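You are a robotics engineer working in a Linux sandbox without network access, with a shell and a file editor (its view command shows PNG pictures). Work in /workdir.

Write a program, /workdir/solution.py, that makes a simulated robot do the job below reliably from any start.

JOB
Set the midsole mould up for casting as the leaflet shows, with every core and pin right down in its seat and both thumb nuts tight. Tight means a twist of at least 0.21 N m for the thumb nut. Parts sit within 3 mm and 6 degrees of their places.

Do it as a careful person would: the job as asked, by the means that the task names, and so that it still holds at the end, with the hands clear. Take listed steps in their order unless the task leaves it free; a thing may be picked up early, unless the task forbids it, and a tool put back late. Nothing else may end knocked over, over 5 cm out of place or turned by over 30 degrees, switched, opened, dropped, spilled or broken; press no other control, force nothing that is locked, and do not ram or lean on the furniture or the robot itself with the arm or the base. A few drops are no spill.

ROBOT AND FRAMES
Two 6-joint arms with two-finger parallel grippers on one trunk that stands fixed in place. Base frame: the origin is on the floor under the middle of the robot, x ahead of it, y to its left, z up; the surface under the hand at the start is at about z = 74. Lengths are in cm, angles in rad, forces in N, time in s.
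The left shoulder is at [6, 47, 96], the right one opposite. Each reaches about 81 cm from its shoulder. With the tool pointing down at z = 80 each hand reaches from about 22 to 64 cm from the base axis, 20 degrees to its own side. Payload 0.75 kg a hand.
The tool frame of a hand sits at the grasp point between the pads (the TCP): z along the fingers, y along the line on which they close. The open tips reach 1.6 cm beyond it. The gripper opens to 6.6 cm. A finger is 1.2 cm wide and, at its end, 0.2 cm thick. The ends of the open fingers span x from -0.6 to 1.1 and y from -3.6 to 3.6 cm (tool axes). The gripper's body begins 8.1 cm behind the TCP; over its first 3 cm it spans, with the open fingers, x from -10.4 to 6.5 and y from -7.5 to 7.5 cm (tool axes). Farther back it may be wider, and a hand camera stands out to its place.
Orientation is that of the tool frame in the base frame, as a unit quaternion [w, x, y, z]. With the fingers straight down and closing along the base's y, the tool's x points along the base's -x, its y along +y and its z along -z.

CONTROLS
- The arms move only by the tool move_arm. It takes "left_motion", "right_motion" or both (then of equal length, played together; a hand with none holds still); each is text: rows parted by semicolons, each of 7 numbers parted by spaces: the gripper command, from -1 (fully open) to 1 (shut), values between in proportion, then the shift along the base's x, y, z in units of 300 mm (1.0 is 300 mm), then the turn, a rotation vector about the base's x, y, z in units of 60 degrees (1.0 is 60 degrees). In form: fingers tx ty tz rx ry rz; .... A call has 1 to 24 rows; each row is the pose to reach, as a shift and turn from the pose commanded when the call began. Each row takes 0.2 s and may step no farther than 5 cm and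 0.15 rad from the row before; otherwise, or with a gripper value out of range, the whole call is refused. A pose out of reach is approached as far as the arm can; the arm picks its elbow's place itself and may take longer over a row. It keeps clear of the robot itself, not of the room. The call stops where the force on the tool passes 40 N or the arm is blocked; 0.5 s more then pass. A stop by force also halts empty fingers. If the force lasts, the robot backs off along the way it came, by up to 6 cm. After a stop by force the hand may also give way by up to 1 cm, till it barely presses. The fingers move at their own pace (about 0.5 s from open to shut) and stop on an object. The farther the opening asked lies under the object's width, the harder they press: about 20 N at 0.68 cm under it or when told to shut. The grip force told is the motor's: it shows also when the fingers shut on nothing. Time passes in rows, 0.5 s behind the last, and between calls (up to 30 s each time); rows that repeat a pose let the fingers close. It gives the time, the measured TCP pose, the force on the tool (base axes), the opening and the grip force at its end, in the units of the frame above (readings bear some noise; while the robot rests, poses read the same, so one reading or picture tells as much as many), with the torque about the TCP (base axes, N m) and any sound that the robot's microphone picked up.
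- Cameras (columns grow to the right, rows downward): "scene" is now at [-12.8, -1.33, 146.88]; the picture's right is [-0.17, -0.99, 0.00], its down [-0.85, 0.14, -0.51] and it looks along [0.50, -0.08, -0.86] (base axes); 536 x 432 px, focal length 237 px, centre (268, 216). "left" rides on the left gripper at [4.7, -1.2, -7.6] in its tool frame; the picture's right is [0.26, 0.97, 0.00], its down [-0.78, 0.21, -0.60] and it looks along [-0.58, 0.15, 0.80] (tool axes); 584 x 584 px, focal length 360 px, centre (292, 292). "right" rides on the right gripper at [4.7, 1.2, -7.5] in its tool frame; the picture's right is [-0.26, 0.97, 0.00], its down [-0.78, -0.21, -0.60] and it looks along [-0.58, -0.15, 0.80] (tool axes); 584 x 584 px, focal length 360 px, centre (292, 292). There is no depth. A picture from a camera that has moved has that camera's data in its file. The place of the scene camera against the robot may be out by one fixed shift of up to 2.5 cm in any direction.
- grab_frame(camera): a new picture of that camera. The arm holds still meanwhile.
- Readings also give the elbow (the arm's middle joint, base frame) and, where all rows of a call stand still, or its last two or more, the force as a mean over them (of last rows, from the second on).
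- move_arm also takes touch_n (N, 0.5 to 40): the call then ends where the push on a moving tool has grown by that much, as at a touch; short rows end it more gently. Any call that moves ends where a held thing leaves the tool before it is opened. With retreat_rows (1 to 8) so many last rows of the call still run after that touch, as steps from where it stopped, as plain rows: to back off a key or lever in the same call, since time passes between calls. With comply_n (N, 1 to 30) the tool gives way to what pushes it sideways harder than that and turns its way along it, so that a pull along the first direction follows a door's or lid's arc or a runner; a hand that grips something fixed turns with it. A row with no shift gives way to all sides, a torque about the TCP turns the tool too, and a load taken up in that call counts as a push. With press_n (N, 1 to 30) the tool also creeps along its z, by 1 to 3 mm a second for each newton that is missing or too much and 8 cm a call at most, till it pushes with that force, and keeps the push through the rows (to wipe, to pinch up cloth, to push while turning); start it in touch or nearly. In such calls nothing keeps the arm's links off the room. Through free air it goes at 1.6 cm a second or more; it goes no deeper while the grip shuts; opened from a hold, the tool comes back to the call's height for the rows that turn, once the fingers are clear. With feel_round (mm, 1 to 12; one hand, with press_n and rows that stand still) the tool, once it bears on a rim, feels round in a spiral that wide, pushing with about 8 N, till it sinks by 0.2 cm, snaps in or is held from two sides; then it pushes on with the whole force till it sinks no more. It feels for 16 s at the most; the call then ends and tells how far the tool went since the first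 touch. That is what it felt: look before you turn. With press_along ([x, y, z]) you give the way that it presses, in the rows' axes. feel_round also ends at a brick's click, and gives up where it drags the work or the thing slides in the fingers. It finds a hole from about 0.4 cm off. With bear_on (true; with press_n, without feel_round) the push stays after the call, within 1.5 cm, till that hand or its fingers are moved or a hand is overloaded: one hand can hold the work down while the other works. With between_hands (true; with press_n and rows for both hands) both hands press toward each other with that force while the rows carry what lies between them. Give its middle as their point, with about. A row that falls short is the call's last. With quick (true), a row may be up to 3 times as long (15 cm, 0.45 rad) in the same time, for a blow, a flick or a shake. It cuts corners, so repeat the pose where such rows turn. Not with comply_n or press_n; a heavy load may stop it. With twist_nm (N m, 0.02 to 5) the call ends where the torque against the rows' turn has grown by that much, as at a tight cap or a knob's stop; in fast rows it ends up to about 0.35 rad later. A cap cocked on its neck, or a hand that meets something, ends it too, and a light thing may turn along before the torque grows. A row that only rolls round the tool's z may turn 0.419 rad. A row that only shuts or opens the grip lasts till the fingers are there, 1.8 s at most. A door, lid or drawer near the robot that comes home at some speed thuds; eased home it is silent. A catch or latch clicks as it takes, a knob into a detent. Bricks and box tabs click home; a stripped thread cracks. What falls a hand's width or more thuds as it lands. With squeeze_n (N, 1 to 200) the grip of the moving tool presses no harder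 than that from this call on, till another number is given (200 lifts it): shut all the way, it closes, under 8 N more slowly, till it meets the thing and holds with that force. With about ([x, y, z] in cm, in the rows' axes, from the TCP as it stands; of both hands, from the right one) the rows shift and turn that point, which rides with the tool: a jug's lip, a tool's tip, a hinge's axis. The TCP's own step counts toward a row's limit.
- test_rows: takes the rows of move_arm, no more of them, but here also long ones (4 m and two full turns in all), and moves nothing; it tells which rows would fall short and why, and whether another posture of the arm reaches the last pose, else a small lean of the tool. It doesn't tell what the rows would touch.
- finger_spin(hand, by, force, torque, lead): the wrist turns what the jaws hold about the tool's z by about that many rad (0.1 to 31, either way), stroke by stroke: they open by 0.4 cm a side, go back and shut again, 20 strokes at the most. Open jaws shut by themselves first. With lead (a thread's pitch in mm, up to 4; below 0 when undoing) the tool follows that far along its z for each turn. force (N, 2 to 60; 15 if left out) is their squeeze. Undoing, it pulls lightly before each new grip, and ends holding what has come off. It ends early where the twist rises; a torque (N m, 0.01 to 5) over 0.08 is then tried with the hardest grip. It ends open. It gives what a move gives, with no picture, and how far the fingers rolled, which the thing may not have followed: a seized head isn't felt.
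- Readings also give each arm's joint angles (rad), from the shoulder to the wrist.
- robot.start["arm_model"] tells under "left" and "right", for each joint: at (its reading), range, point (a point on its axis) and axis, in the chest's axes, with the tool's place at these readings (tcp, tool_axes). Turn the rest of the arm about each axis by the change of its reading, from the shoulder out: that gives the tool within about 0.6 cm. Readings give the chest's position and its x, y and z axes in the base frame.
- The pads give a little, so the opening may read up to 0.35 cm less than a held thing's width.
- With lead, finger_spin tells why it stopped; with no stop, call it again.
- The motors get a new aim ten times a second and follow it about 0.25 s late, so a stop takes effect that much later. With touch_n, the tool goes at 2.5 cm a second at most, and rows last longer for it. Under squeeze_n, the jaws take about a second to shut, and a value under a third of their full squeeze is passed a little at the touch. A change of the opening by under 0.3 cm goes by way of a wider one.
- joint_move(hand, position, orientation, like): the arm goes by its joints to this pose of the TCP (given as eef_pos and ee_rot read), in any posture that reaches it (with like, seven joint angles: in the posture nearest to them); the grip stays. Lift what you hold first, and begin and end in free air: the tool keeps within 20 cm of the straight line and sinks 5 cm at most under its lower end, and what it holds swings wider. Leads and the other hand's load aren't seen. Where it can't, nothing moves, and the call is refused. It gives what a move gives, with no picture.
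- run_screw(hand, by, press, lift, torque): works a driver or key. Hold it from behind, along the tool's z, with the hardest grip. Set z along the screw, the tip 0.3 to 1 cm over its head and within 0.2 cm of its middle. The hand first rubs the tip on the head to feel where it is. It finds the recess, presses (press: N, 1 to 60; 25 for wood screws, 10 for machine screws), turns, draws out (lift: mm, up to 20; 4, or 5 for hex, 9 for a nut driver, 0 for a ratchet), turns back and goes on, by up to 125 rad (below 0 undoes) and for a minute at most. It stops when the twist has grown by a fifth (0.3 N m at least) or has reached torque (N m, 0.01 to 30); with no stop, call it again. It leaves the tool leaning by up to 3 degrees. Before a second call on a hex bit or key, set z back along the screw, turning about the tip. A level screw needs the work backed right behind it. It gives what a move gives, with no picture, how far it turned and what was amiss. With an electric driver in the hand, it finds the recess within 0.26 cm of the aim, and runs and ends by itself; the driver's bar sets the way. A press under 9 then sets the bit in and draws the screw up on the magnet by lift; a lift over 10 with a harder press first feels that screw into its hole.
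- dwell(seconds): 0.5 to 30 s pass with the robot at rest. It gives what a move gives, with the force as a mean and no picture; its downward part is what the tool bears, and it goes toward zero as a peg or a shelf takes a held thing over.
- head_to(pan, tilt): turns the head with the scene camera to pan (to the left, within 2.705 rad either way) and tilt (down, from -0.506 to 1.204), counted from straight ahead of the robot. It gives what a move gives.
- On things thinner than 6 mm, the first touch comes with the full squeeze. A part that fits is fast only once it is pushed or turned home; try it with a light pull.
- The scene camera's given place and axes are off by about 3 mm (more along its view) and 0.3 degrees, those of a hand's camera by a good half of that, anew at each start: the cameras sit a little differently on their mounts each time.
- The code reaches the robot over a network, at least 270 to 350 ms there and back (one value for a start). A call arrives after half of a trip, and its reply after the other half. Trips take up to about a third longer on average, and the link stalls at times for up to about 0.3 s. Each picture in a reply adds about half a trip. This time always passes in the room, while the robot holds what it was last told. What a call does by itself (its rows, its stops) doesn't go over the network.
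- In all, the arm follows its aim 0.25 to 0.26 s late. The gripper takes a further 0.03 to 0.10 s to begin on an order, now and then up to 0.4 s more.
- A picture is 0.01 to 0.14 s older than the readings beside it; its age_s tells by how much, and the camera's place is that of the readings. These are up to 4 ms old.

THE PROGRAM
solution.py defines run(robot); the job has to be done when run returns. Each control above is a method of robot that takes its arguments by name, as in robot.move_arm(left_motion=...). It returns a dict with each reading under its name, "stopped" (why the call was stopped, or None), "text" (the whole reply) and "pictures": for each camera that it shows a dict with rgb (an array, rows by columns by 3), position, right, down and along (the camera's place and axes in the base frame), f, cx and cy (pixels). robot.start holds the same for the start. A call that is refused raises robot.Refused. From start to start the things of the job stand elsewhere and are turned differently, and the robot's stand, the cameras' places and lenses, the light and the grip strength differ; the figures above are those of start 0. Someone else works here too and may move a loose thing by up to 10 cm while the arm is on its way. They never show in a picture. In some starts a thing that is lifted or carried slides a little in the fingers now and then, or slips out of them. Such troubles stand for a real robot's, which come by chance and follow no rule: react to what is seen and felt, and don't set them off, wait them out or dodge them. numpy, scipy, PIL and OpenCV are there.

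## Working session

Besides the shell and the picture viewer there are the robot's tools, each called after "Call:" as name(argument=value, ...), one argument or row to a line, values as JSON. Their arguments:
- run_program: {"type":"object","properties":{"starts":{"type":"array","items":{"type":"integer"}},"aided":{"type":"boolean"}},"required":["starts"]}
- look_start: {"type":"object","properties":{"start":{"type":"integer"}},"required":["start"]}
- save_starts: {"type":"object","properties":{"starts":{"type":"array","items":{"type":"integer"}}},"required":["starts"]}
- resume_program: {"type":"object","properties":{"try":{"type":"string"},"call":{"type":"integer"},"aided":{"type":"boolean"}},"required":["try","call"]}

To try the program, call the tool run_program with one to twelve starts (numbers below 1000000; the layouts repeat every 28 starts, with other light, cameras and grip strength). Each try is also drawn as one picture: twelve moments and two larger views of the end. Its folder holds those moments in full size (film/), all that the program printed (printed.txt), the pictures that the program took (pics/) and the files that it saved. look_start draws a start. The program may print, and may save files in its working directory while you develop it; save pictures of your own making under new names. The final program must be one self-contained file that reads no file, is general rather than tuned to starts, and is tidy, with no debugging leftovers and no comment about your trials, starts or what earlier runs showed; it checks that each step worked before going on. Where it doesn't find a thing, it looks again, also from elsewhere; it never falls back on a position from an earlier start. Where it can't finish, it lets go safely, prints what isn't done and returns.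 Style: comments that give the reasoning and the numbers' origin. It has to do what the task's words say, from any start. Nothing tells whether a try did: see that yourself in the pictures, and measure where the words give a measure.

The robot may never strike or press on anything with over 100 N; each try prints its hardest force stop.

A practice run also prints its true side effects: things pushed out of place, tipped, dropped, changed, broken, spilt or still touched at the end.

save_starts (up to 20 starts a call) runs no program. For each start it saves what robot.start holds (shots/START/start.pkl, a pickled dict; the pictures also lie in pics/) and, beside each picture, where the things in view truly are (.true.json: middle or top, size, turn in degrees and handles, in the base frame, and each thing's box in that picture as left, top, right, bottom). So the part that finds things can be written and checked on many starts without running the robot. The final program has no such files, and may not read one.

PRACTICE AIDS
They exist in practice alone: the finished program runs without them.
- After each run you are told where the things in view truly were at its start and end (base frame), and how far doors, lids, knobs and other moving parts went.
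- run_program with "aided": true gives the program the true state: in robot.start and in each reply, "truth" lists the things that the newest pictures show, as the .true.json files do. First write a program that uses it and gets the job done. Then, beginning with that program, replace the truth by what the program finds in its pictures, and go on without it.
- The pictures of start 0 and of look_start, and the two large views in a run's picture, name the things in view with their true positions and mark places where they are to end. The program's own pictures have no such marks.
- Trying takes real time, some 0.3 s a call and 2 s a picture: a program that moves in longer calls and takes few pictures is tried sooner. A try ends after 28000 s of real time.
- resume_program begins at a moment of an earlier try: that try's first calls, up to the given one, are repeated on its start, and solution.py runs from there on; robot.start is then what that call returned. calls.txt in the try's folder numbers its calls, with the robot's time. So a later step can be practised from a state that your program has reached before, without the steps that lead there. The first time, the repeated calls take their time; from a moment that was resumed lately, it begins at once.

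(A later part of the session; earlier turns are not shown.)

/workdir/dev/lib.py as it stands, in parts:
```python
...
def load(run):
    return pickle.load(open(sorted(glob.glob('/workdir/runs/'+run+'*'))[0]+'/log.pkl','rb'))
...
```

```bash
cd /workdir; ls runs; ls shots/0 shots/0/pics; python3 -c "
import json;d=json.load(open('shots/0/pics/000_scene.true.json'));print(json.dumps(d)[:2500])"
```

```text
002_start1
004_start0
005_start0
006_start0
006_start1
007_start0
007_start11
007_start4
008_start11
009_start0
009_start11
010_start0
011_start0
012_start0
013_start0
014_start0
015_start0
016_start20
017_start20
018_start20
019_start20
020_start20
shots/0:
pics
start.pkl

shots/0/pics:
000_left.json
000_left.png
000_left.true.json
000_right.json
000_right.png
000_right.true.json
000_scene.json
000_scene.png
000_scene.true.json
{"time_s": 0.0, "things": [{"name": "core pin", "centre": [46.8, -28.4, 76.0], "size": [1.3, 1.3, 3.4], "yaw": -90.0, "tilt": 0, "foot_top_z": [74.2, 77.7]}, {"name": "core pin", "centre": [46.8, -32.2, 76.0], "size": [1.3, 1.3, 3.4], "yaw": -90.0, "tilt": 0, "foot_top_z": [74.2, 77.7]}, {"name": "core pin", "centre": [51.2, -32.2, 76.0], "size": [1.3, 1.3, 3.4], "yaw": -90.0, "tilt": 0, "foot_top_z": [74.2, 77.7]}, {"name": "core pin", "centre": [46.8, -36.0, 76.0], "size": [1.3, 1.3, 3.4], "yaw": -90.0, "tilt": 0, "foot_top_z": [74.2, 77.7]}, {"name": "core pin", "centre": [51.2, -36.0, 76.0], "size": [1.3, 1.3, 3.4], "yaw": -90.0, "tilt": 0, "foot_top_z": [74.2, 77.7]}, {"name": "sprue bush", "centre": [40.3, -30.7, 75.1], "size": [2.2, 2.2, 2.2], "yaw": -110.0, "tilt": 0, "foot_top_z": [74.0, 76.2], "box": [317, 179, 323, 186]}, {"name": "guide pin", "centre": [51.2, -39.8, 77.0], "size": [1.2, 1.2, 4.4], "yaw": -90.0, "tilt": 0, "foot_top_z":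 [74.8, 79.2]}, {"name": "guide pin", "centre": [46.8, -43.6, 77.0], "size": [1.2, 1.2, 4.4], "yaw": -90.0, "tilt": 0, "foot_top_z": [74.8, 79.2]}, {"name": "guide pin", "centre": [51.2, -43.6, 77.0], "size": [1.2, 1.2, 4.4], "yaw": -90.0, "tilt": 0, "foot_top_z": [74.8, 79.2]}, {"name": "heel core", "centre": [32.1, -17.2, 75.1], "size": [2.6, 2.2, 2.2], "yaw": -75.0, "tilt": 0, "foot_top_z": [74.0, 76.2], "box": [285, 202, 293, 210]}, {"name": "ball core", "centre": [29.8, -25.6, 75.1], "size": [2.9, 2.7, 2.2], "yaw": 146.0, "tilt": 0, "foot_top_z": [74.0, 76.2], "box": [309, 203, 318, 213]}, {"name": "arch core", "centre": [33.1, -33.8, 74.6], "size": [2.6, 1.4, 1.3], "yaw": -19.0, "tilt": 0, "foot_top_z": [74.0, 75.3], "box": [331, 194, 335, 202]}, {"name": "cover plate", "centre": [34.4, 0.7, 75.6], "size": [26.4, 10.4, 3.2], "yaw": -92.0, "tilt": 0, "foot_top_z": [74.0, 77.2], "box": [200, 193, 277, 227]}, {"name": "thumb nut", "centre": [42.1, 20.4, 74.7], "size": [3.0, 3.0, 1.5], "yaw": 68.0, "tilt": 0, "foot_top_z": [74.0, 75.5], "box": [177, 194, 186, 202]}, {"name": "thumb nut", "centre": [54.2, 16.9, 74.7], "size": [3.0, 3.0, 1.5], "yaw": 123.0, "tilt": 0, "foot_top_z": [74.0, 75.5], "box": [187, 168, 195, 175]}]}
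```

```bash
cd /workdir; python3 - <<'E'
import cv2,numpy as np
ims=[]
for r in ('004_start0/pics/003','007_start0/pics/005','007_start11/pics/005','007_start4/pics/005'):
    ims.append(cv2.resize(cv2.imread(f'runs/{r}_scene.png'),None,fx=1.6,fy=1.6,interpolation=cv2.INTER_CUBIC))
cv2.imwrite('view/a.png',np.vstack([np.hstack(ims[:2]),np.hstack(ims[2:])]))
E
```

```text
(no output)
```

View /workdir/view/a.png

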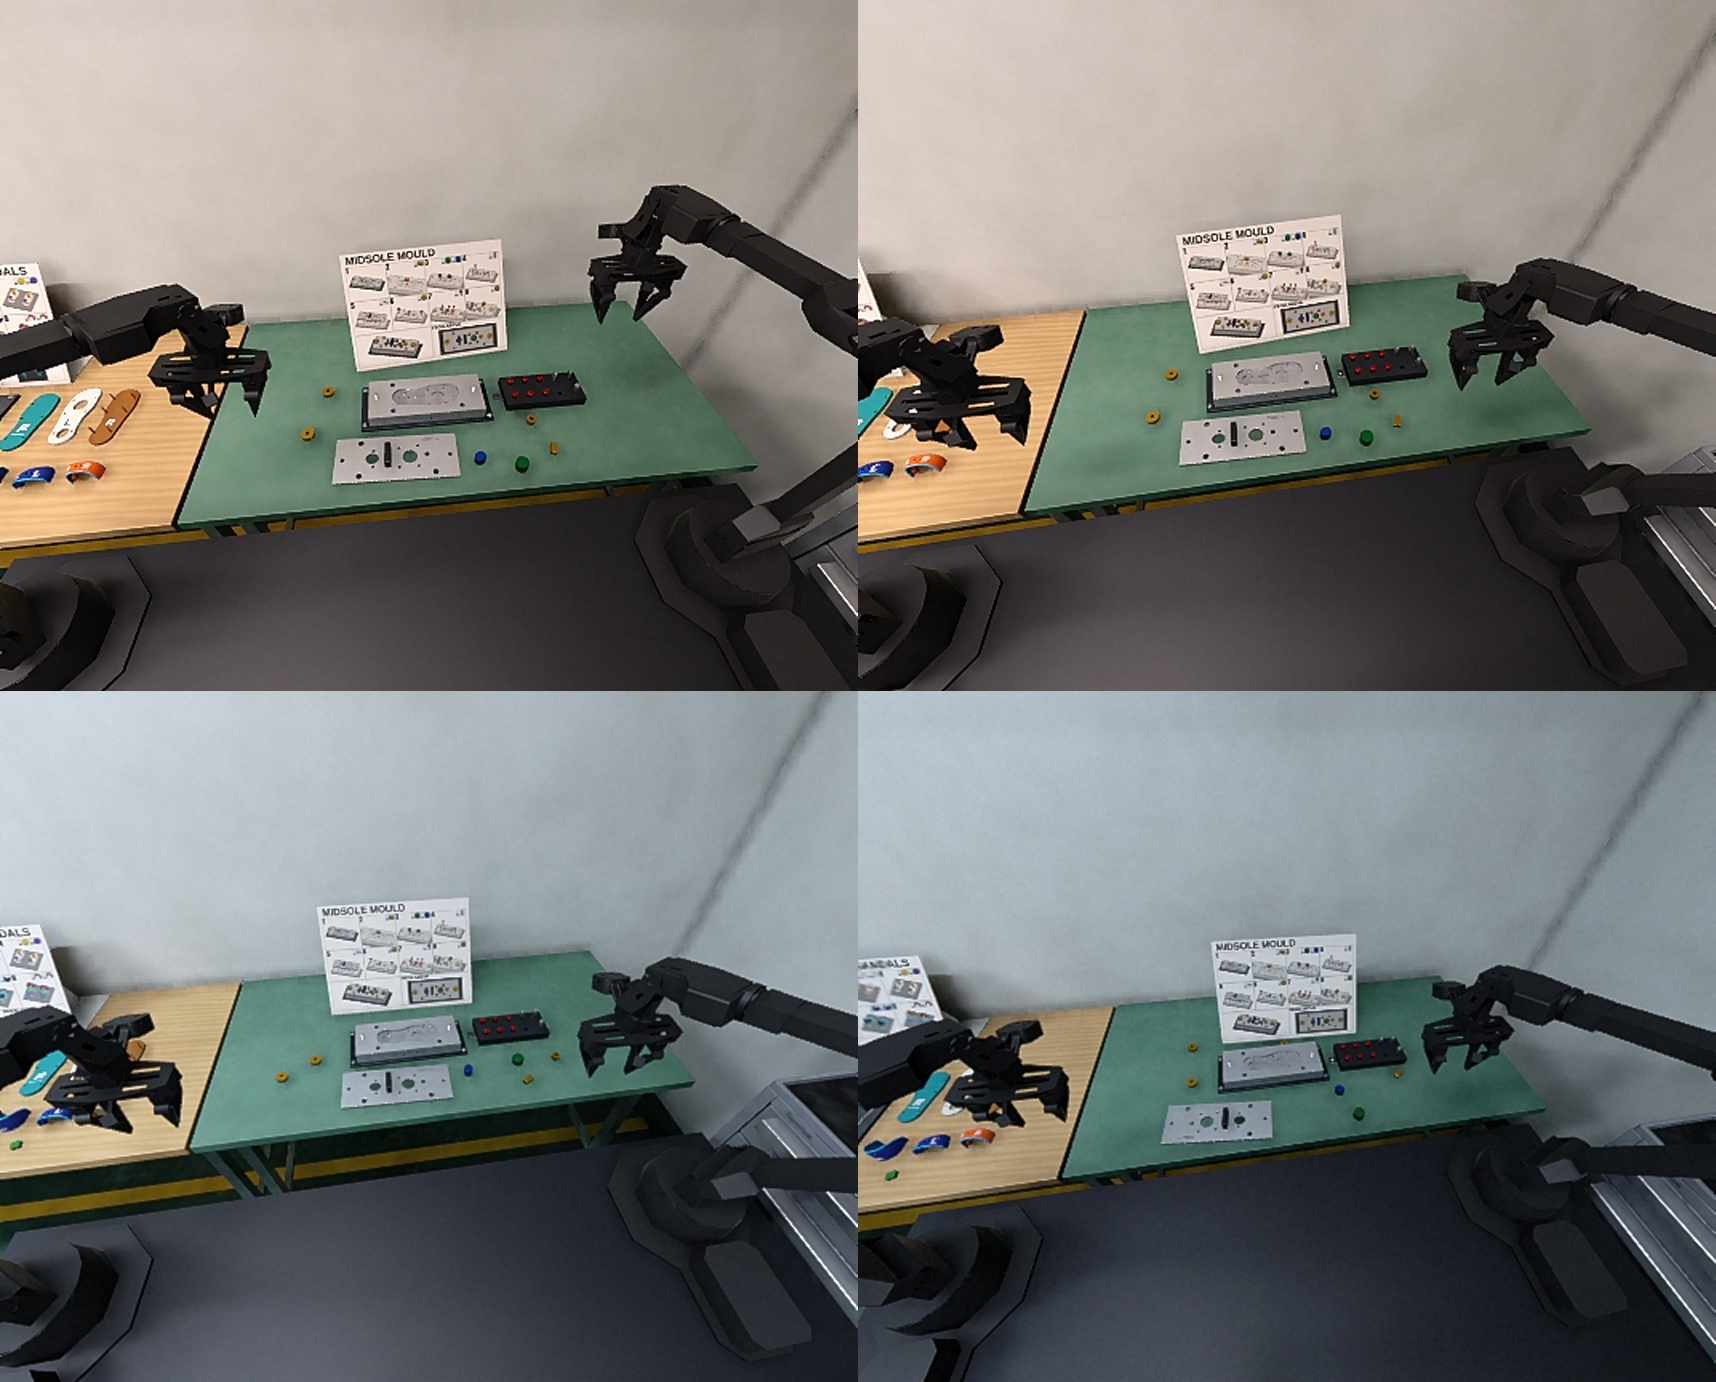

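```bash
cd /workdir; cat dev/x7.py dev/x8.py; python3 - <<'E'
import pickle,numpy as np
for n in range(28):
    s=pickle.load(open(f'/workdir/shots/{n}/start.pkl','rb'))
    print(n,s['left_eef_pos'],s['right_eef_pos'],np.round(s['head pan, tilt'],2))
E
```

```text
_print=print
def job(robot):
    globals()['print']=lambda *a,**k: _print(*a,**k) if robot.n>=robot.upto else None
    L,R,M=setup(robot); m=M[:3,3]
    t=truth0(robot,'cover plate')[0]; E=upright((*t['centre'][:2],74.8),np.radians(t['yaw'])); print(t)
    grip=np.array([-1.8,0,0.7]); tilt=0.3
    G=at_tip(apply(E,grip),tilt,yaw_of(E)+np.pi/2); print(R.joints_for(G))
    R.opening=4; R.swing(raised(G,10)); R.slide(raised(G,4),hold=2); v=R.look(); f=v.fit(plate_edges,E,spread(.5,.5,.1,.005,.005,.03),rounds=((24,3),)+View.WIDE); E=f.T; print('plate',f.share,E[:3,3])
    G=at_tip(apply(E,grip),tilt,yaw_of(E)+np.pi/2); fine(R,TIP,apply(G,TIP),'handle'); show(R,R.grip(0),'grip'); held=inv(R.tool)@E
    def plate_in_hand(held,tag):
        v=R.look(); f=v.fit(plate_edges,R.tool@held,spread(.3,.3,.3,.08,.08,.03),rounds=((24,3),)+View.WIDE)
        print(tag,'%.2f %d'%(f.share,f.count),'moved',untwist(inv(R.tool@held)@f.T),'tilt deg',np.degrees(f.T[2,:2]),'z',f.T[2,3],tru(robot,'cover plate',m)); return inv(R.tool)@f.T
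    show(R,R.slide(raised(G,2),step=0.5),'lift'); held=plate_in_hand(held,'lifted'); show(R,R.slide(raised(G,9),step=1),'lift'); held=plate_in_hand(held,'high')
    seat=M@pose((0,0,0.8)); P=seat@inv(held); print(R.joints_for(P))
    R.slide(raised(P,5.5),step=1.5); held=plate_in_hand(held,'over'); P=seat@inv(held); R.slide(raised(P,3),step=1,hold=2); held=plate_in_hand(held,'lower')
    print('pose err',untwist(inv(seat)@R.tool@held)); fine(R,held[:3,3],seat[:3,3]+(0,0,2.4),'plate'); print('pose err',untwist(inv(seat)@R.tool@held))
    show(R,R.shift(held[:3,3],seat[:3,3]-(0,0,0.3),0.25),'down'); print('pose err',untwist(inv(seat)@R.tool@held)); plate_in_hand(held,'down')
    show(R,R.grip(4),'open'); R.slide(raised(R.tool,8)); see_mould(R,seat,plate_edges); print(tru(robot,'cover plate',m)); R.swing(tl((30,-35,98)))
    calib(L,seat,[tl(m+(-10,8,14),0.3,-0.6),tl(m+(-3,9,8),0.5,-1.3),tl(m+(-2,7,8),0.7,-0.1)],plate_edges)
    t=truth0(robot,'thumb nut')[0]; E=upright((*t['centre'][:2],74)); az=np.arctan2(E[1,3]-47,E[0,3]-6)
    G=at_tip(E[:3,3]+(0,0,0.6),0,az); L.opening=5; L.swing(raised(G,9)); L.slide(raised(G,3),hold=2); E=see(L,NUT,E)
    fine(L,TIP-(0.33,0,0),E[:3,3]+(0,0,0.55),'nut'); show(L,L.grip(0),'grip'); held=inv(L.tool)@E
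    L.slide(raised(G,10)); held=in_hand(L,L.look(),NUT,held); stud=apply(seat,(-11.6,0,0))
    P=put_pose(L,held,stud,0,-0.8); print(L.joints_for(P)); L.swing(raised(P,6)); L.slide(raised(P,2.6),hold=2); v,S=see_mould(L,seat,plate_edges); stud=apply(S,(-11.6,0,0)); held=in_hand(L,v,NUT,held)
    fine(L,held[:3,3],stud+(0,0,1.7),'stud'); show(L,L.shift(held[:3,3],stud+(0,0,0.4),0.15),'down'); print('foot',apply(L.tool@held,(0,0,0))-stud); in_hand(L,L.look(),NUT,held); print(tru(robot,'thumb nut',stud))
    print('=====')
    c=stud.copy(); total=0; z=0.77; tilt=0.45
    def at(az,z): return at_tip(c+(0,0,z+0.62),tilt,az)
    hi,lo=0.1,-1.7
    for i in range(30):
        L.grip(4.0)
        if i==0: L.slide(raised(L.tool,2)); L.slide(raised(at(hi,z),2)); L.slide(at(hi,z),step=1)
        else: L.follow([L.joints_for(at(a,z)) for a in np.linspace(az,hi,int((hi-az)/0.12)+2)[1:]])
        e0=apply(L.tool,TIP)-apply(at(hi,z),TIP); L.settle(TIP,apply(at(hi,z),TIP),0.1,2); e1=apply(L.tool,TIP)-apply(at(hi,z),TIP)
        L.grip(0); e2=apply(L.tool,TIP)-apply(at(hi,z),TIP); a0=np.arctan2(-L.tool[0,1],L.tool[1,1]); t0=L.reading['left_ft_torque'][2]
        o=L.follow([L.joints_for(at(a,z)) for a in np.linspace(hi,lo,16)[1:]],twist_nm=0.25)
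        az=np.arctan2(-L.tool[0,1],L.tool[1,1]); total+=a0-az; z=max(0,0.77-total/2/np.pi*0.125)
        if i%3==0 or o['stopped']: L.look()
        print(i,'turn %.2f total %.1f'%(a0-az,total),(e0*10).round(1),(e1*10).round(1),(e2*10).round(1),((apply(L.tool,TIP)-apply(at(hi,z),TIP))*10).round(1),'w',L.width,'F',L.force,'T',t0,L.reading['left_ft_torque'],(o['stopped'] or '')[:40],tru(robot,'thumb nut',stud),[l for l in o['text'].split('\n') if 'sound' in l or 'heard' in l])
        if o['stopped']:
            stops=locals().get('stops',0)+1
            if stops>=3: break
    L.grip(4.5); L.slide(raised(L.tool,6)); L.look()
run=spied(job,('017',60))
_print=print
def job(robot):
    globals()['print']=lambda *a,**k: _print(*a,**k) if robot.n>=robot.upto else None
    L,R,M=setup(robot); m=M[:3,3]
    t=truth0(robot,'cover plate')[0]; E=upright((*t['centre'][:2],74.8),np.radians(t['yaw'])); print(t)
    grip=np.array([-1.8,0,0.7]); tilt=0.3
    G=at_tip(apply(E,grip),tilt,yaw_of(E)+np.pi/2); print(R.joints_for(G))
    R.opening=4; R.swing(raised(G,10)); R.slide(raised(G,4),hold=2); v=R.look(); f=v.fit(plate_edges,E,spread(.5,.5,.1,.005,.005,.03),rounds=((24,3),)+View.WIDE); E=f.T; print('plate',f.share,E[:3,3])
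    G=at_tip(apply(E,grip),tilt,yaw_of(E)+np.pi/2); fine(R,TIP,apply(G,TIP),'handle'); show(R,R.grip(0),'grip'); held=inv(R.tool)@E
    def plate_in_hand(held,tag):
        v=R.look(); f=v.fit(plate_edges,R.tool@held,spread(.3,.3,.3,.08,.08,.03),rounds=((24,3),)+View.WIDE)
        print(tag,'%.2f %d'%(f.share,f.count),'moved',untwist(inv(R.tool@held)@f.T),'tilt deg',np.degrees(f.T[2,:2]),'z',f.T[2,3],tru(robot,'cover plate',m)); return inv(R.tool)@f.T
    show(R,R.slide(raised(G,2),step=0.5),'lift'); held=plate_in_hand(held,'lifted'); show(R,R.slide(raised(G,9),step=1),'lift'); held=plate_in_hand(held,'high')
    seat=M@pose((0,0,0.8)); P=seat@inv(held); print(R.joints_for(P))
    R.slide(raised(P,5.5),step=1.5); held=plate_in_hand(held,'over'); P=seat@inv(held); R.slide(raised(P,3),step=1,hold=2); held=plate_in_hand(held,'lower')
    print('pose err',untwist(inv(seat)@R.tool@held)); fine(R,held[:3,3],seat[:3,3]+(0,0,2.4),'plate'); print('pose err',untwist(inv(seat)@R.tool@held))
    show(R,R.shift(held[:3,3],seat[:3,3]-(0,0,0.3),0.25),'down'); print('pose err',untwist(inv(seat)@R.tool@held)); plate_in_hand(held,'down')
    show(R,R.grip(4),'open'); R.slide(raised(R.tool,8)); see_mould(R,seat,plate_edges); print(tru(robot,'cover plate',m)); R.swing(tl((30,-35,98)))
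    calib(L,seat,[tl(m+(-10,8,14),0.3,-0.6),tl(m+(-3,9,8),0.5,-1.3),tl(m+(-2,7,8),0.7,-0.1)],plate_edges)
    t=truth0(robot,'thumb nut')[0]; E=upright((*t['centre'][:2],74)); az=np.arctan2(E[1,3]-47,E[0,3]-6)
    G=at_tip(E[:3,3]+(0,0,0.6),0,az); L.opening=5; L.swing(raised(G,9)); L.slide(raised(G,3),hold=2); E=see(L,NUT,E)
    fine(L,TIP-(0.33,0,0),E[:3,3]+(0,0,0.55),'nut'); show(L,L.grip(0),'grip'); held=inv(L.tool)@E
    L.slide(raised(G,10)); held=in_hand(L,L.look(),NUT,held); stud=apply(seat,(-11.6,0,0))
    P=put_pose(L,held,stud,0,-0.8); print(L.joints_for(P)); L.swing(raised(P,6)); L.slide(raised(P,2.6),hold=2); v,S=see_mould(L,seat,plate_edges); stud=apply(S,(-11.6,0,0)); held=in_hand(L,v,NUT,held)
    fine(L,held[:3,3],stud+(0,0,1.7),'stud'); show(L,L.shift(held[:3,3],stud+(0,0,0.4),0.15),'down'); print('foot',apply(L.tool@held,(0,0,0))-stud); in_hand(L,L.look(),NUT,held); print(tru(robot,'thumb nut',stud))
    print('=====')
    c=stud.copy(); total=0; z=0.77; tilt=0.45
    def at(az,z): return at_tip(c+(0,0,z+0.62),tilt,az)
    hi,lo=0.1,-1.7
    for i in range(30):
        L.grip(4.0)
        if i==0: L.slide(raised(L.tool,2)); L.slide(raised(at(hi,z),2)); L.slide(at(hi,z),step=1)
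        else: L.follow([L.joints_for(at(a,z)) for a in np.linspace(az,hi,int((hi-az)/0.12)+2)[1:]])
        e0=apply(L.tool,TIP)-apply(at(hi,z),TIP); L.settle(TIP,apply(at(hi,z),TIP),0.1,2); e1=apply(L.tool,TIP)-apply(at(hi,z),TIP)
        L.grip(0); e2=apply(L.tool,TIP)-apply(at(hi,z),TIP); a0=np.arctan2(-L.tool[0,1],L.tool[1,1]); t0=L.reading['left_ft_torque'][2]
        o=L.follow([L.joints_for(at(a,z)) for a in np.linspace(hi,lo,16)[1:]],twist_nm=0.25)
        az=np.arctan2(-L.tool[0,1],L.tool[1,1]); total+=a0-az; z=max(0,0.77-total/2/np.pi*0.125)
        if i%3==0 or o['stopped']: L.look()
        print(i,'turn %.2f total %.1f'%(a0-az,total),(e0*10).round(1),(e1*10).round(1),(e2*10).round(1),((apply(L.tool,TIP)-apply(at(hi,z),TIP))*10).round(1),'w',L.width,'F',L.force,'T',t0,L.reading['left_ft_torque'],(o['stopped'] or '')[:40],tru(robot,'thumb nut',stud),[l for l in o['text'].split('\n') if 'sound' in l or 'heard' in l])
        if o['stopped']:
            stops=locals().get('stops',0)+1
            if stops>=3: break
    for tilt,dz in ((0.45,0.0),(0.0,-0.2)):
        z=dz; L.grip(4.0); L.slide(raised(L.tool,1.5)); L.slide(raised(at(-0.2,z),1.5)); L.slide(at(-0.2,z),step=1); L.settle(TIP,apply(at(-0.2,z),TIP),0.1,3); L.grip(0)
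        q=L.joints_for(at(-0.2,z))
        for a in np.arange(-0.3,-1.5,-0.08):
            q1=L.joints_for(at(a,z)); o=L.send([q1-q],2); q=q1
            print('%.2f %.2f'%(a,np.arctan2(-L.tool[0,1],L.tool[1,1])),L.width,o['left_gripper_force'],L.reading['left_ft_torque'],L.force,((apply(L.tool,TIP)-apply(at(hi,z),TIP))*10).round(1),[l for l in o['text'].split('\n') if not l.startswith(('left','right','chest','head','t:'))])
        L.look(); print(tru(robot,'thumb nut',stud))
    L.grip(4.5); L.slide(raised(L.tool,6)); L.look()
run=spied(job,('019',229))
0 [28.64, -2.23, 97.06] [40.41, -41.03, 106.06] [-0.17  1.03]
1 [28.68, -1.32, 97.1] [28.54, -39.8, 106.9] [0.04 1.14]
2 [35.21, 1.0, 97.09] [36.27, -43.92, 101.41] [-0.28  1.  ]
3 [35.2, 0.73, 97.07] [34.36, -36.18, 107.73] [-0.13  0.94]
4 [28.8, 0.92, 104.68] [41.85, -42.32, 102.81] [-0.03  0.98]
5 [35.12, -0.57, 97.05] [32.26, -32.03, 107.58] [-0.   0.7]
6 [35.15, 1.39, 97.07] [40.99, -38.76, 110.08] [-0.25  0.99]
7 [28.51, -3.32, 97.09] [36.06, -38.62, 108.46] [-0.13  1.04]
8 [28.76, 1.23, 103.81] [31.68, -32.2, 110.34] [-0.05  0.81]
9 [35.14, -0.15, 97.05] [41.96, -41.64, 109.15] [-0.25  1.02]
10 [35.18, 0.65, 97.1] [31.86, -37.3, 107.17] [-0.27  0.91]
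11 [28.67, -2.18, 97.07] [28.99, -36.06, 110.05] [-0.09  0.76]
12 [28.64, -2.45, 97.1] [38.74, -41.52, 100.01] [-0.27  1.1 ]
13 [28.5, -3.53, 97.04] [30.43, -33.98, 101.95] [0.   0.98]
14 [34.96, 3.74, 99.89] [39.72, -37.41, 108.77] [-0.22  0.85]
15 [28.58, -2.97, 97.04] [33.07, -32.29, 99.73] [-0.11  1.02]
16 [28.48, -3.79, 97.08] [35.34, -47.42, 101.78] [-0.22  0.94]
17 [28.66, -1.75, 97.09] [28.37, -40.36, 102.56] [0.03 0.74]
18 [28.63, -2.52, 97.09] [38.51, -38.25, 103.46] [-0.22  1.06]
19 [35.17, -1.42, 97.38] [39.94, -35.64, 101.81] [-0.18  1.05]
20 [28.42, -4.47, 97.13] [32.83, -46.62, 102.77] [-0.23  0.82]
21 [34.84, 4.37, 97.14] [35.06, -33.73, 99.68] [-0.06  0.94]
22 [28.44, -3.77, 97.02] [32.95, -44.41, 102.86] [-0.03  1.02]
23 [28.47, -3.68, 97.12] [31.68, -34.12, 104.53] [-0.09  0.85]
24 [28.43, -4.22, 97.0] [30.31, -42.27, 99.63] [-0.22  0.8 ]
25 [28.61, -2.77, 97.02] [31.18, -44.78, 100.31] [-0.2   0.91]
26 [35.19, -0.48, 97.08] [37.56, -45.8, 105.13] [-0.15  0.96]
27 [35.2, -1.2, 97.35] [40.17, -39.32, 102.88] [-0.11  0.9 ]
```

```bash
cd /workdir; cat runs/019_start20/printed.txt | cut -c1-260 | tail -40; cat runs/020_start20/printed.txt | cut -c1-200 | tail -36
```

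```text
  in hand  0.92 67 foot moved [-0.01 -0.   -0.  ] lean 0.8 true 0
([43.5, 4.6, 80.1], 24.0, 0)
=====
0 turn 1.81 total 1.8 [ -2.9   5.1 -11.3] [-0.5 -1.6 -1.5] [-0.1 -0.5 -0.8] [-0.8 -0.6  2.3] w 2.69 F [-3.8  1.7 -1.2] T -0.12 [-0.09, -0.22, 0.08]  ([43.5, 4.7, 80.3], -76.0, 4) []
1 turn 1.83 total 3.6 [ -2.7  -2.4 -11.5] [ 0.5 -0.8 -0.1] [ 0.8 -0.6 -0.1] [ 0.3 -1.2  0.9] w 2.69 F [-3.5  2.1  0.3] T 0.01 [-0.16, -0.42, 0.14]  ([43.5, 4.6, 80.1], -166.0, 0) []
2 turn 1.82 total 5.5 [ -3.6  -3.  -11.3] [ 0.1  0.8 -0.9] [-0.1 -0.7 -0.1] [ 0.5 -1.   0.7] w 2.69 F [-3.4  4.8  0. ] T -0.13 [-0.04, -0.39, 0.07]  ([43.5, 4.6, 80.0], 104.0, 0) []
3 turn 1.84 total 7.3 [ -4.3  -1.6 -10.8] [-0.7 -0.6 -0.6] [-0.7 -0.8 -0.5] [-0.6 -0.1  0.1] w 2.69 F [-5.1  5.   0.4] T -0.1 [0.03, -0.5, 0.06]  ([43.5, 4.6, 80.0], 13.0, 0) []
4 turn 1.83 total 9.1 [ -2.9  -0.8 -10.4] [-0.3 -1.2  0.1] [-0.3 -0.5  0.4] [ 0.5 -2.1  1.5] w 2.87 F [-2.5  0.6  1. ] T -0.15 [-0.01, -0.27, 0.06]  ([43.5, 4.6, 80.0], -90.0, 0) []
5 turn 1.84 total 11.0 [ -2.7  -2.9 -10. ] [ 1.9 -0.9  1. ] [ 2.3 -0.4  0.9] [ 0.2 -3.   1.4] w 2.69 F [-2.2  1.   0.7] T -0.1 [-0.04, -0.44, 0.11]  ([43.5, 4.6, 79.9], 150.0, 0) []
6 turn 1.83 total 12.8 [-2.3 -0.8 -9.8] [-0.3 -2.1  1. ] [-0.1 -0.6  1.2] [-0.6 -0.9  1.2] w 2.69 F [-3.3  2.9  3.9] T -0.11 [-0.09, -0.35, 0.11]  ([43.5, 4.6, 79.9], 59.0, 0) []
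7 turn 1.83 total 14.6 [-4.8 -3.2 -9.5] [ 0.3 -0.4 -0.3] [ 0.3 -0.6 -0.2] [ 0.5 -1.8  0.4] w 2.69 F [-3.5  2.5  3.5] T -0.02 [-0.03, -0.37, 0.1]  ([43.5, 4.6, 79.9], -32.0, 0) []
8 turn 1.83 total 16.5 [-5.1 -0.7 -9.2] [ 1.5 -2.6  0.8] [ 2.  -0.5  0.2] [ 0.6 -2.8  0.7] w 2.69 F [-4.1  4.1  8.1] T -0.01 [0.0, -0.39, 0.08]  ([43.5, 4.6, 79.8], -120.0, 0) []
9 turn 1.83 total 18.3 [-6.4 -1.8 -9.1] [ 0.5  0.7 -2.9] [ 0.2 -0.5 -2.9] [-0.8 -1.6 -2.8] w 2.69 F [-4.6  2.5  3.6] T -0.13 [0.0, -0.37, 0.09]  ([43.5, 4.6, 79.8], 149.0, 0) []
10 turn 1.83 total 20.1 [-4.1 -0.7 -8.4] [-0.8 -0.4 -0.9] [-0.6 -0.6 -0.9] [ 0.7 -0.9 -0.5] w 2.69 F [-5.4  5.5  5.7] T 0.03 [-0.14, -0.3, 0.12]  ([43.5, 4.6, 79.8], 58.0, 0) []
11 turn 1.84 total 22.0 [-4.8 -1.9 -8.1] [-2.1 -0.7 -1.7] [-2.  -0.7 -1.6] [ 0.9 -1.2 -1.5] w 2.69 F [-5.3  3.5  2.4] T -0.08 [-0.02, -0.43, 0.06]  ([43.5, 4.6, 79.7], -33.0, 0) []
12 turn 1.83 total 23.8 [-3.3 -2.9 -7.6] [ 0.2 -1.9  1. ] [ 0.5 -0.6  0.9] [-0.9 -2.3  1.2] w 2.9 F [-6.   5.4  9.2] T -0.1 [-0.05, -0.17, 0.08]  ([43.5, 4.6, 79.7], -137.0, 0) []
13 turn 1.84 total 25.6 [-3.5 -1.6 -7.1] [-0.8  0.2 -1.7] [-1.3 -0.9 -1.7] [ 0.8  0.2 -1.2] w 2.69 F [-5.7  3.9  4.4] T 0.0 [-0.07, -0.39, 0.04]  ([43.5, 4.6, 79.7], 107.0, 0) []
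14 turn 1.84 total 27.5 [-4.8 -4.5 -6.9] [-1.2 -0.1 -1.3] [-1.1 -0.9 -1. ] [ 0.2 -2.7 -0.5] w 2.69 F [-3.   0.6  1.5] T -0.16 [-0.11, -0.51, 0.07]  ([43.5, 4.6, 79.6], 13.0, 0) []
15 turn 1.83 total 29.3 [-2.9 -2.4 -6.9] [1.8 0.2 0.4] [ 1.8 -0.4  0.6] [-0.4 -1.2  0.6] w 2.69 F [-4.1  4.9  7. ] T -0.08 [0.14, -0.25, 0.05]  ([43.5, 4.6, 79.6], -77.0, 0) []
16 turn 1.82 total 31.1 [-5.  -2.3 -6.2] [-0.8 -0.3 -2.2] [-0.8 -0.6 -2.3] [ 0.8 -0.1 -3. ] w 2.69 F [-3.7  3.   6.9] T 0.1 [-0.06, -0.3, 0.13]  ([43.5, 4.6, 79.6], -166.0, 0) []
17 turn 1.81 total 32.9 [-4.8 -4.  -6.3] [-0.1  1.3 -0.9] [-0.5 -0.8 -0.2] [ 0.6 -1.4 -0.7] w 2.69 F [-4.6  4.5  8.9] T -0.01 [0.0, -0.35, 0.05]  ([43.5, 4.6, 79.5], 103.0, 0) []
18 turn 1.81 total 34.7 [-3.7 -4.  -5.6] [-0.2  1.5 -2.4] [-0.4 -0.7 -2.3] [-0.4  1.  -2.1] w 2.69 F [-4.9  3.2  4.7] T 0.03 [-0.12, -0.31, 0.07]  ([43.5, 4.6, 79.5], 14.0, 0) []
19 turn 1.82 total 36.6 [-2.9 -4.1 -5.4] [ 0.  -0.1 -0.6] [ 0.1 -0.7 -0.5] [ 0.7 -1.6 -0.5] w 2.69 F [-3.9  3.3  8.2] T 0.01 [-0.02, -0.32, 0.09]  ([43.5, 4.6, 79.5], -77.0, 0) []
20 turn 1.83 total 38.4 [-4.9 -3.6 -5.4] [-0.1  3.5 -4.9] [-1.  -0.6 -4. ] [ 1.1 -0.5 -3.5] w 2.69 F [-6.7  5.8  5.6] T -0.09 [-0.08, -0.54, 0.1]  ([43.5, 4.6, 79.4], -167.0, 0) []
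21 turn 1.82 total 40.2 [-3.3 -4.  -4.7] [-1.2 -0.1 -2.8] [-1.1 -0.9 -2.9] [-0.7 -0.7 -2.8] w 2.87 F [-3.3  2.5  5.4] T -0.08 [-0.08, -0.17, 0.08]  ([43.5, 4.6, 79.4], 91.0, 0) []
22 turn 1.78 total 42.0 [-0.5 -3.2 -4.7] [-2.4  3.9 -4.3] [-5.9 -1.2 -3.1] [ 1.   2.1 -3.5] w 2.69 F [-6.2  3.9  6.5] T -0.06 [0.06, -0.28, 0.08]  ([43.5, 4.6, 79.4], -29.0, 0) []
23 turn 1.43 total 43.4 [ 1.8  2.9 -3.4] [-0.7  1.8 -3. ] [-1.6 -0.6 -2.3] [-0.6 -0.9 -2.6] w 2.73 F [-0.4  0.3  5.3] T -0.13 [0.14, 0.02, -0.06] stopped in row 14 (left hand): the torqu ([43.5, 4.6, 79.3], -96.0, 0) []
24 turn 0.67 total 44.1 [-4.5 -5.4 -3.9] [ 0.7  2.3 -1.8] [ 0.7 -0.5 -1.4] [-4.   1.1 -1.5] w 2.69 F [-3.2  4.  -0.4] T 0.09 [-0.13, -0.02, -0.15] stopped in row 8 (left hand): the torque ([43.5, 4.6, 79.3], -98.0, 0) []
25 turn 0.01 total 44.1 [-3.5 -5.2 -4.1] [ 6.   5.6 -0.5] [5.5 0.2 1.2] [6.8 0.2 1.4] w 2.76 F [-0.7  1.8  0.4] T 0.08 [-0.01, -0.14, -0.06] stopped in row 3 (left hand): the torque ([43.5, 4.6, 79.3], -98.0, 0) []
25 turn 0.01 total 44.1 [-3.5 -5.2 -4.1] [ 6.   5.6 -0.5] [5.5 0.2 1.2] [6.8 0.2 1.4] w 2.76 F [-0.7  1.8  0.4] T 0.08 [-0.01, -0.14, -0.06] stopped in row 3 (left hand): the torque ([43.5, 4.6, 79.3]
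-0.30 -0.29 2.87 30.3 [0.13, 0.07, 0.04] [-3.1  1.2  7. ] [ 1.6 -1.3 -1.2] []
-0.38 -0.38 2.83 30.1 [0.19, 0.1, -0.05] [-0.6  0.4  6.1] [ 2.7 -1.9 -1.4] []
-0.46 -0.46 2.76 29.8 [0.06, 0.03, -0.13] [ 1.8 -3.1  5.4] [ 3.5 -2.7 -2. ] []
-0.54 -0.53 2.69 29.9 [0.34, 0.0, 0.23] [ 2.9 -5.1  2.5] [ 4.1 -3.4 -2.3] []
-0.62 -0.59 2.69 29.7 [0.24, 0.06, 0.43] [ 5.7 -8.5  0.9] [ 4.7 -3.6 -2.3] []
-0.70 -0.65 2.76 30.3 [0.09, 0.16, 0.48] [ 7.1 -9.6  0.3] [ 4.6 -4.1 -2.4] []
-0.78 -0.74 2.8 30.3 [-0.01, 0.17, 0.41] [  7.9 -11.1   0. ] [ 4.9 -5.  -2.2] []
-0.86 -0.82 2.83 29.9 [0.08, 0.03, 0.44] [ 10.1 -12.5  -0.2] [ 5.  -6.2 -1.8] []
-0.94 -0.90 2.87 29.9 [0.02, -0.11, 0.46] [ 11.8 -16.   -4.4] [ 5.1 -7.3 -1.5] []
-1.02 -0.99 2.87 30.5 [-0.13, -0.09, 0.37] [ 13.1 -17.3  -5.8] [ 5.3 -8.9 -0.6] []
-1.10 -1.09 2.76 30.3 [-0.39, -0.33, 0.18] [ 12.6 -18.1  -9. ] [  4.7 -10.8   0.6] []
-1.18 -1.20 2.76 30.1 [-0.33, -0.11, -0.22] [ 10.8 -14.1  -2.6] [  3.6 -11.2   1.7] []
-1.26 -1.28 2.76 30.2 [-0.34, 0.05, -0.23] [ 5.7 -9.9  0.3] [ 2.5 -9.3  2.3] []
-1.34 -1.35 2.69 30.6 [-0.24, -0.03, -0.06] [ 3.6 -8.  -0.2] [ 1.8 -8.6  2.3] []
-1.42 -1.40 2.69 29.6 [-0.19, -0.18, 0.23] [-0.6 -4.1  0.6] [ 1.7 -7.7  2.4] []
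([43.5, 4.6, 79.3], -102.0, 0)
-0.30 -0.29 2.9 30.2 [0.23, 0.05, 0.13] [ 0.9 -2.5  2.4] [-0.6 -0.8 -0.5] []
-0.38 -0.38 2.87 29.9 [-0.16, -0.1, 0.04] [-5.8  5.4  0. ] [-0.1 -1.2 -0.6] []
-0.46 -0.47 2.8 29.8 [-0.02, -0.18, -0.05] [-6.4  6.4  0. ] [-0.3 -1.2 -0.4] []
-0.54 -0.55 2.73 30.1 [0.14, -0.11, -0.03] [-4.1  4.4  0.3] [-0.3 -1.2 -0.3] []
-0.62 -0.59 2.69 30.0 [0.34, -0.03, 0.31] [ 1.2 -2.8  2.6] [-0.1 -1.3 -0.3] []
-0.70 -0.64 2.69 30.6 [0.1, 0.05, 0.58] [-2.5  0.6 -0.8] [ 0.3 -1.5 -0.3] []
-0.78 -0.72 2.76 29.8 [0.06, -0.29, 0.6] [-2.9  2.1 -0.4] [ 1.3 -2.2 -0. ] []
-0.86 -0.81 2.83 30.5 [0.28, -0.12, 0.55] [ 3.5 -6.3  0.6] [ 2.  -3.2 -0.3] []
-0.94 -0.88 2.87 30.0 [0.07, 0.0, 0.54] [ 5.4 -8.5  0.1] [ 2.4 -4.3 -0. ] []
-1.02 -0.97 2.9 29.1 [0.01, -0.18, 0.48] [ 5.5 -9.5 -0.2] [ 2.7 -5.4 -0.2] []
-1.10 -1.09 2.83 30.3 [-0.2, -0.27, 0.18] [ 3.5 -6.2 -3.6] [ 2.6 -7.5  0.4] []
-1.18 -1.16 2.76 30.1 [-0.06, -0.16, 0.25] [  7.1 -12.6  -1.4] [ 2.6 -8.9  0.4] []
-1.26 -1.24 2.69 30.6 [-0.08, -0.26, 0.28] [  8.6 -11.5  -2. ] [  2.  -10.2   0.5] []
-1.34 -1.36 2.69 30.0 [-0.23, -0.19, 0.01] [  9.6 -12.4   0.6] [ 1.3 -9.7  0.4] []
-1.42 -1.42 2.69 30.1 [-0.12, -0.08, 0.06] [ 11.1 -15.9   1. ] [ 1.2 -8.6  0.4] []
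([43.5, 4.6, 79.3], -104.0, 0)
```

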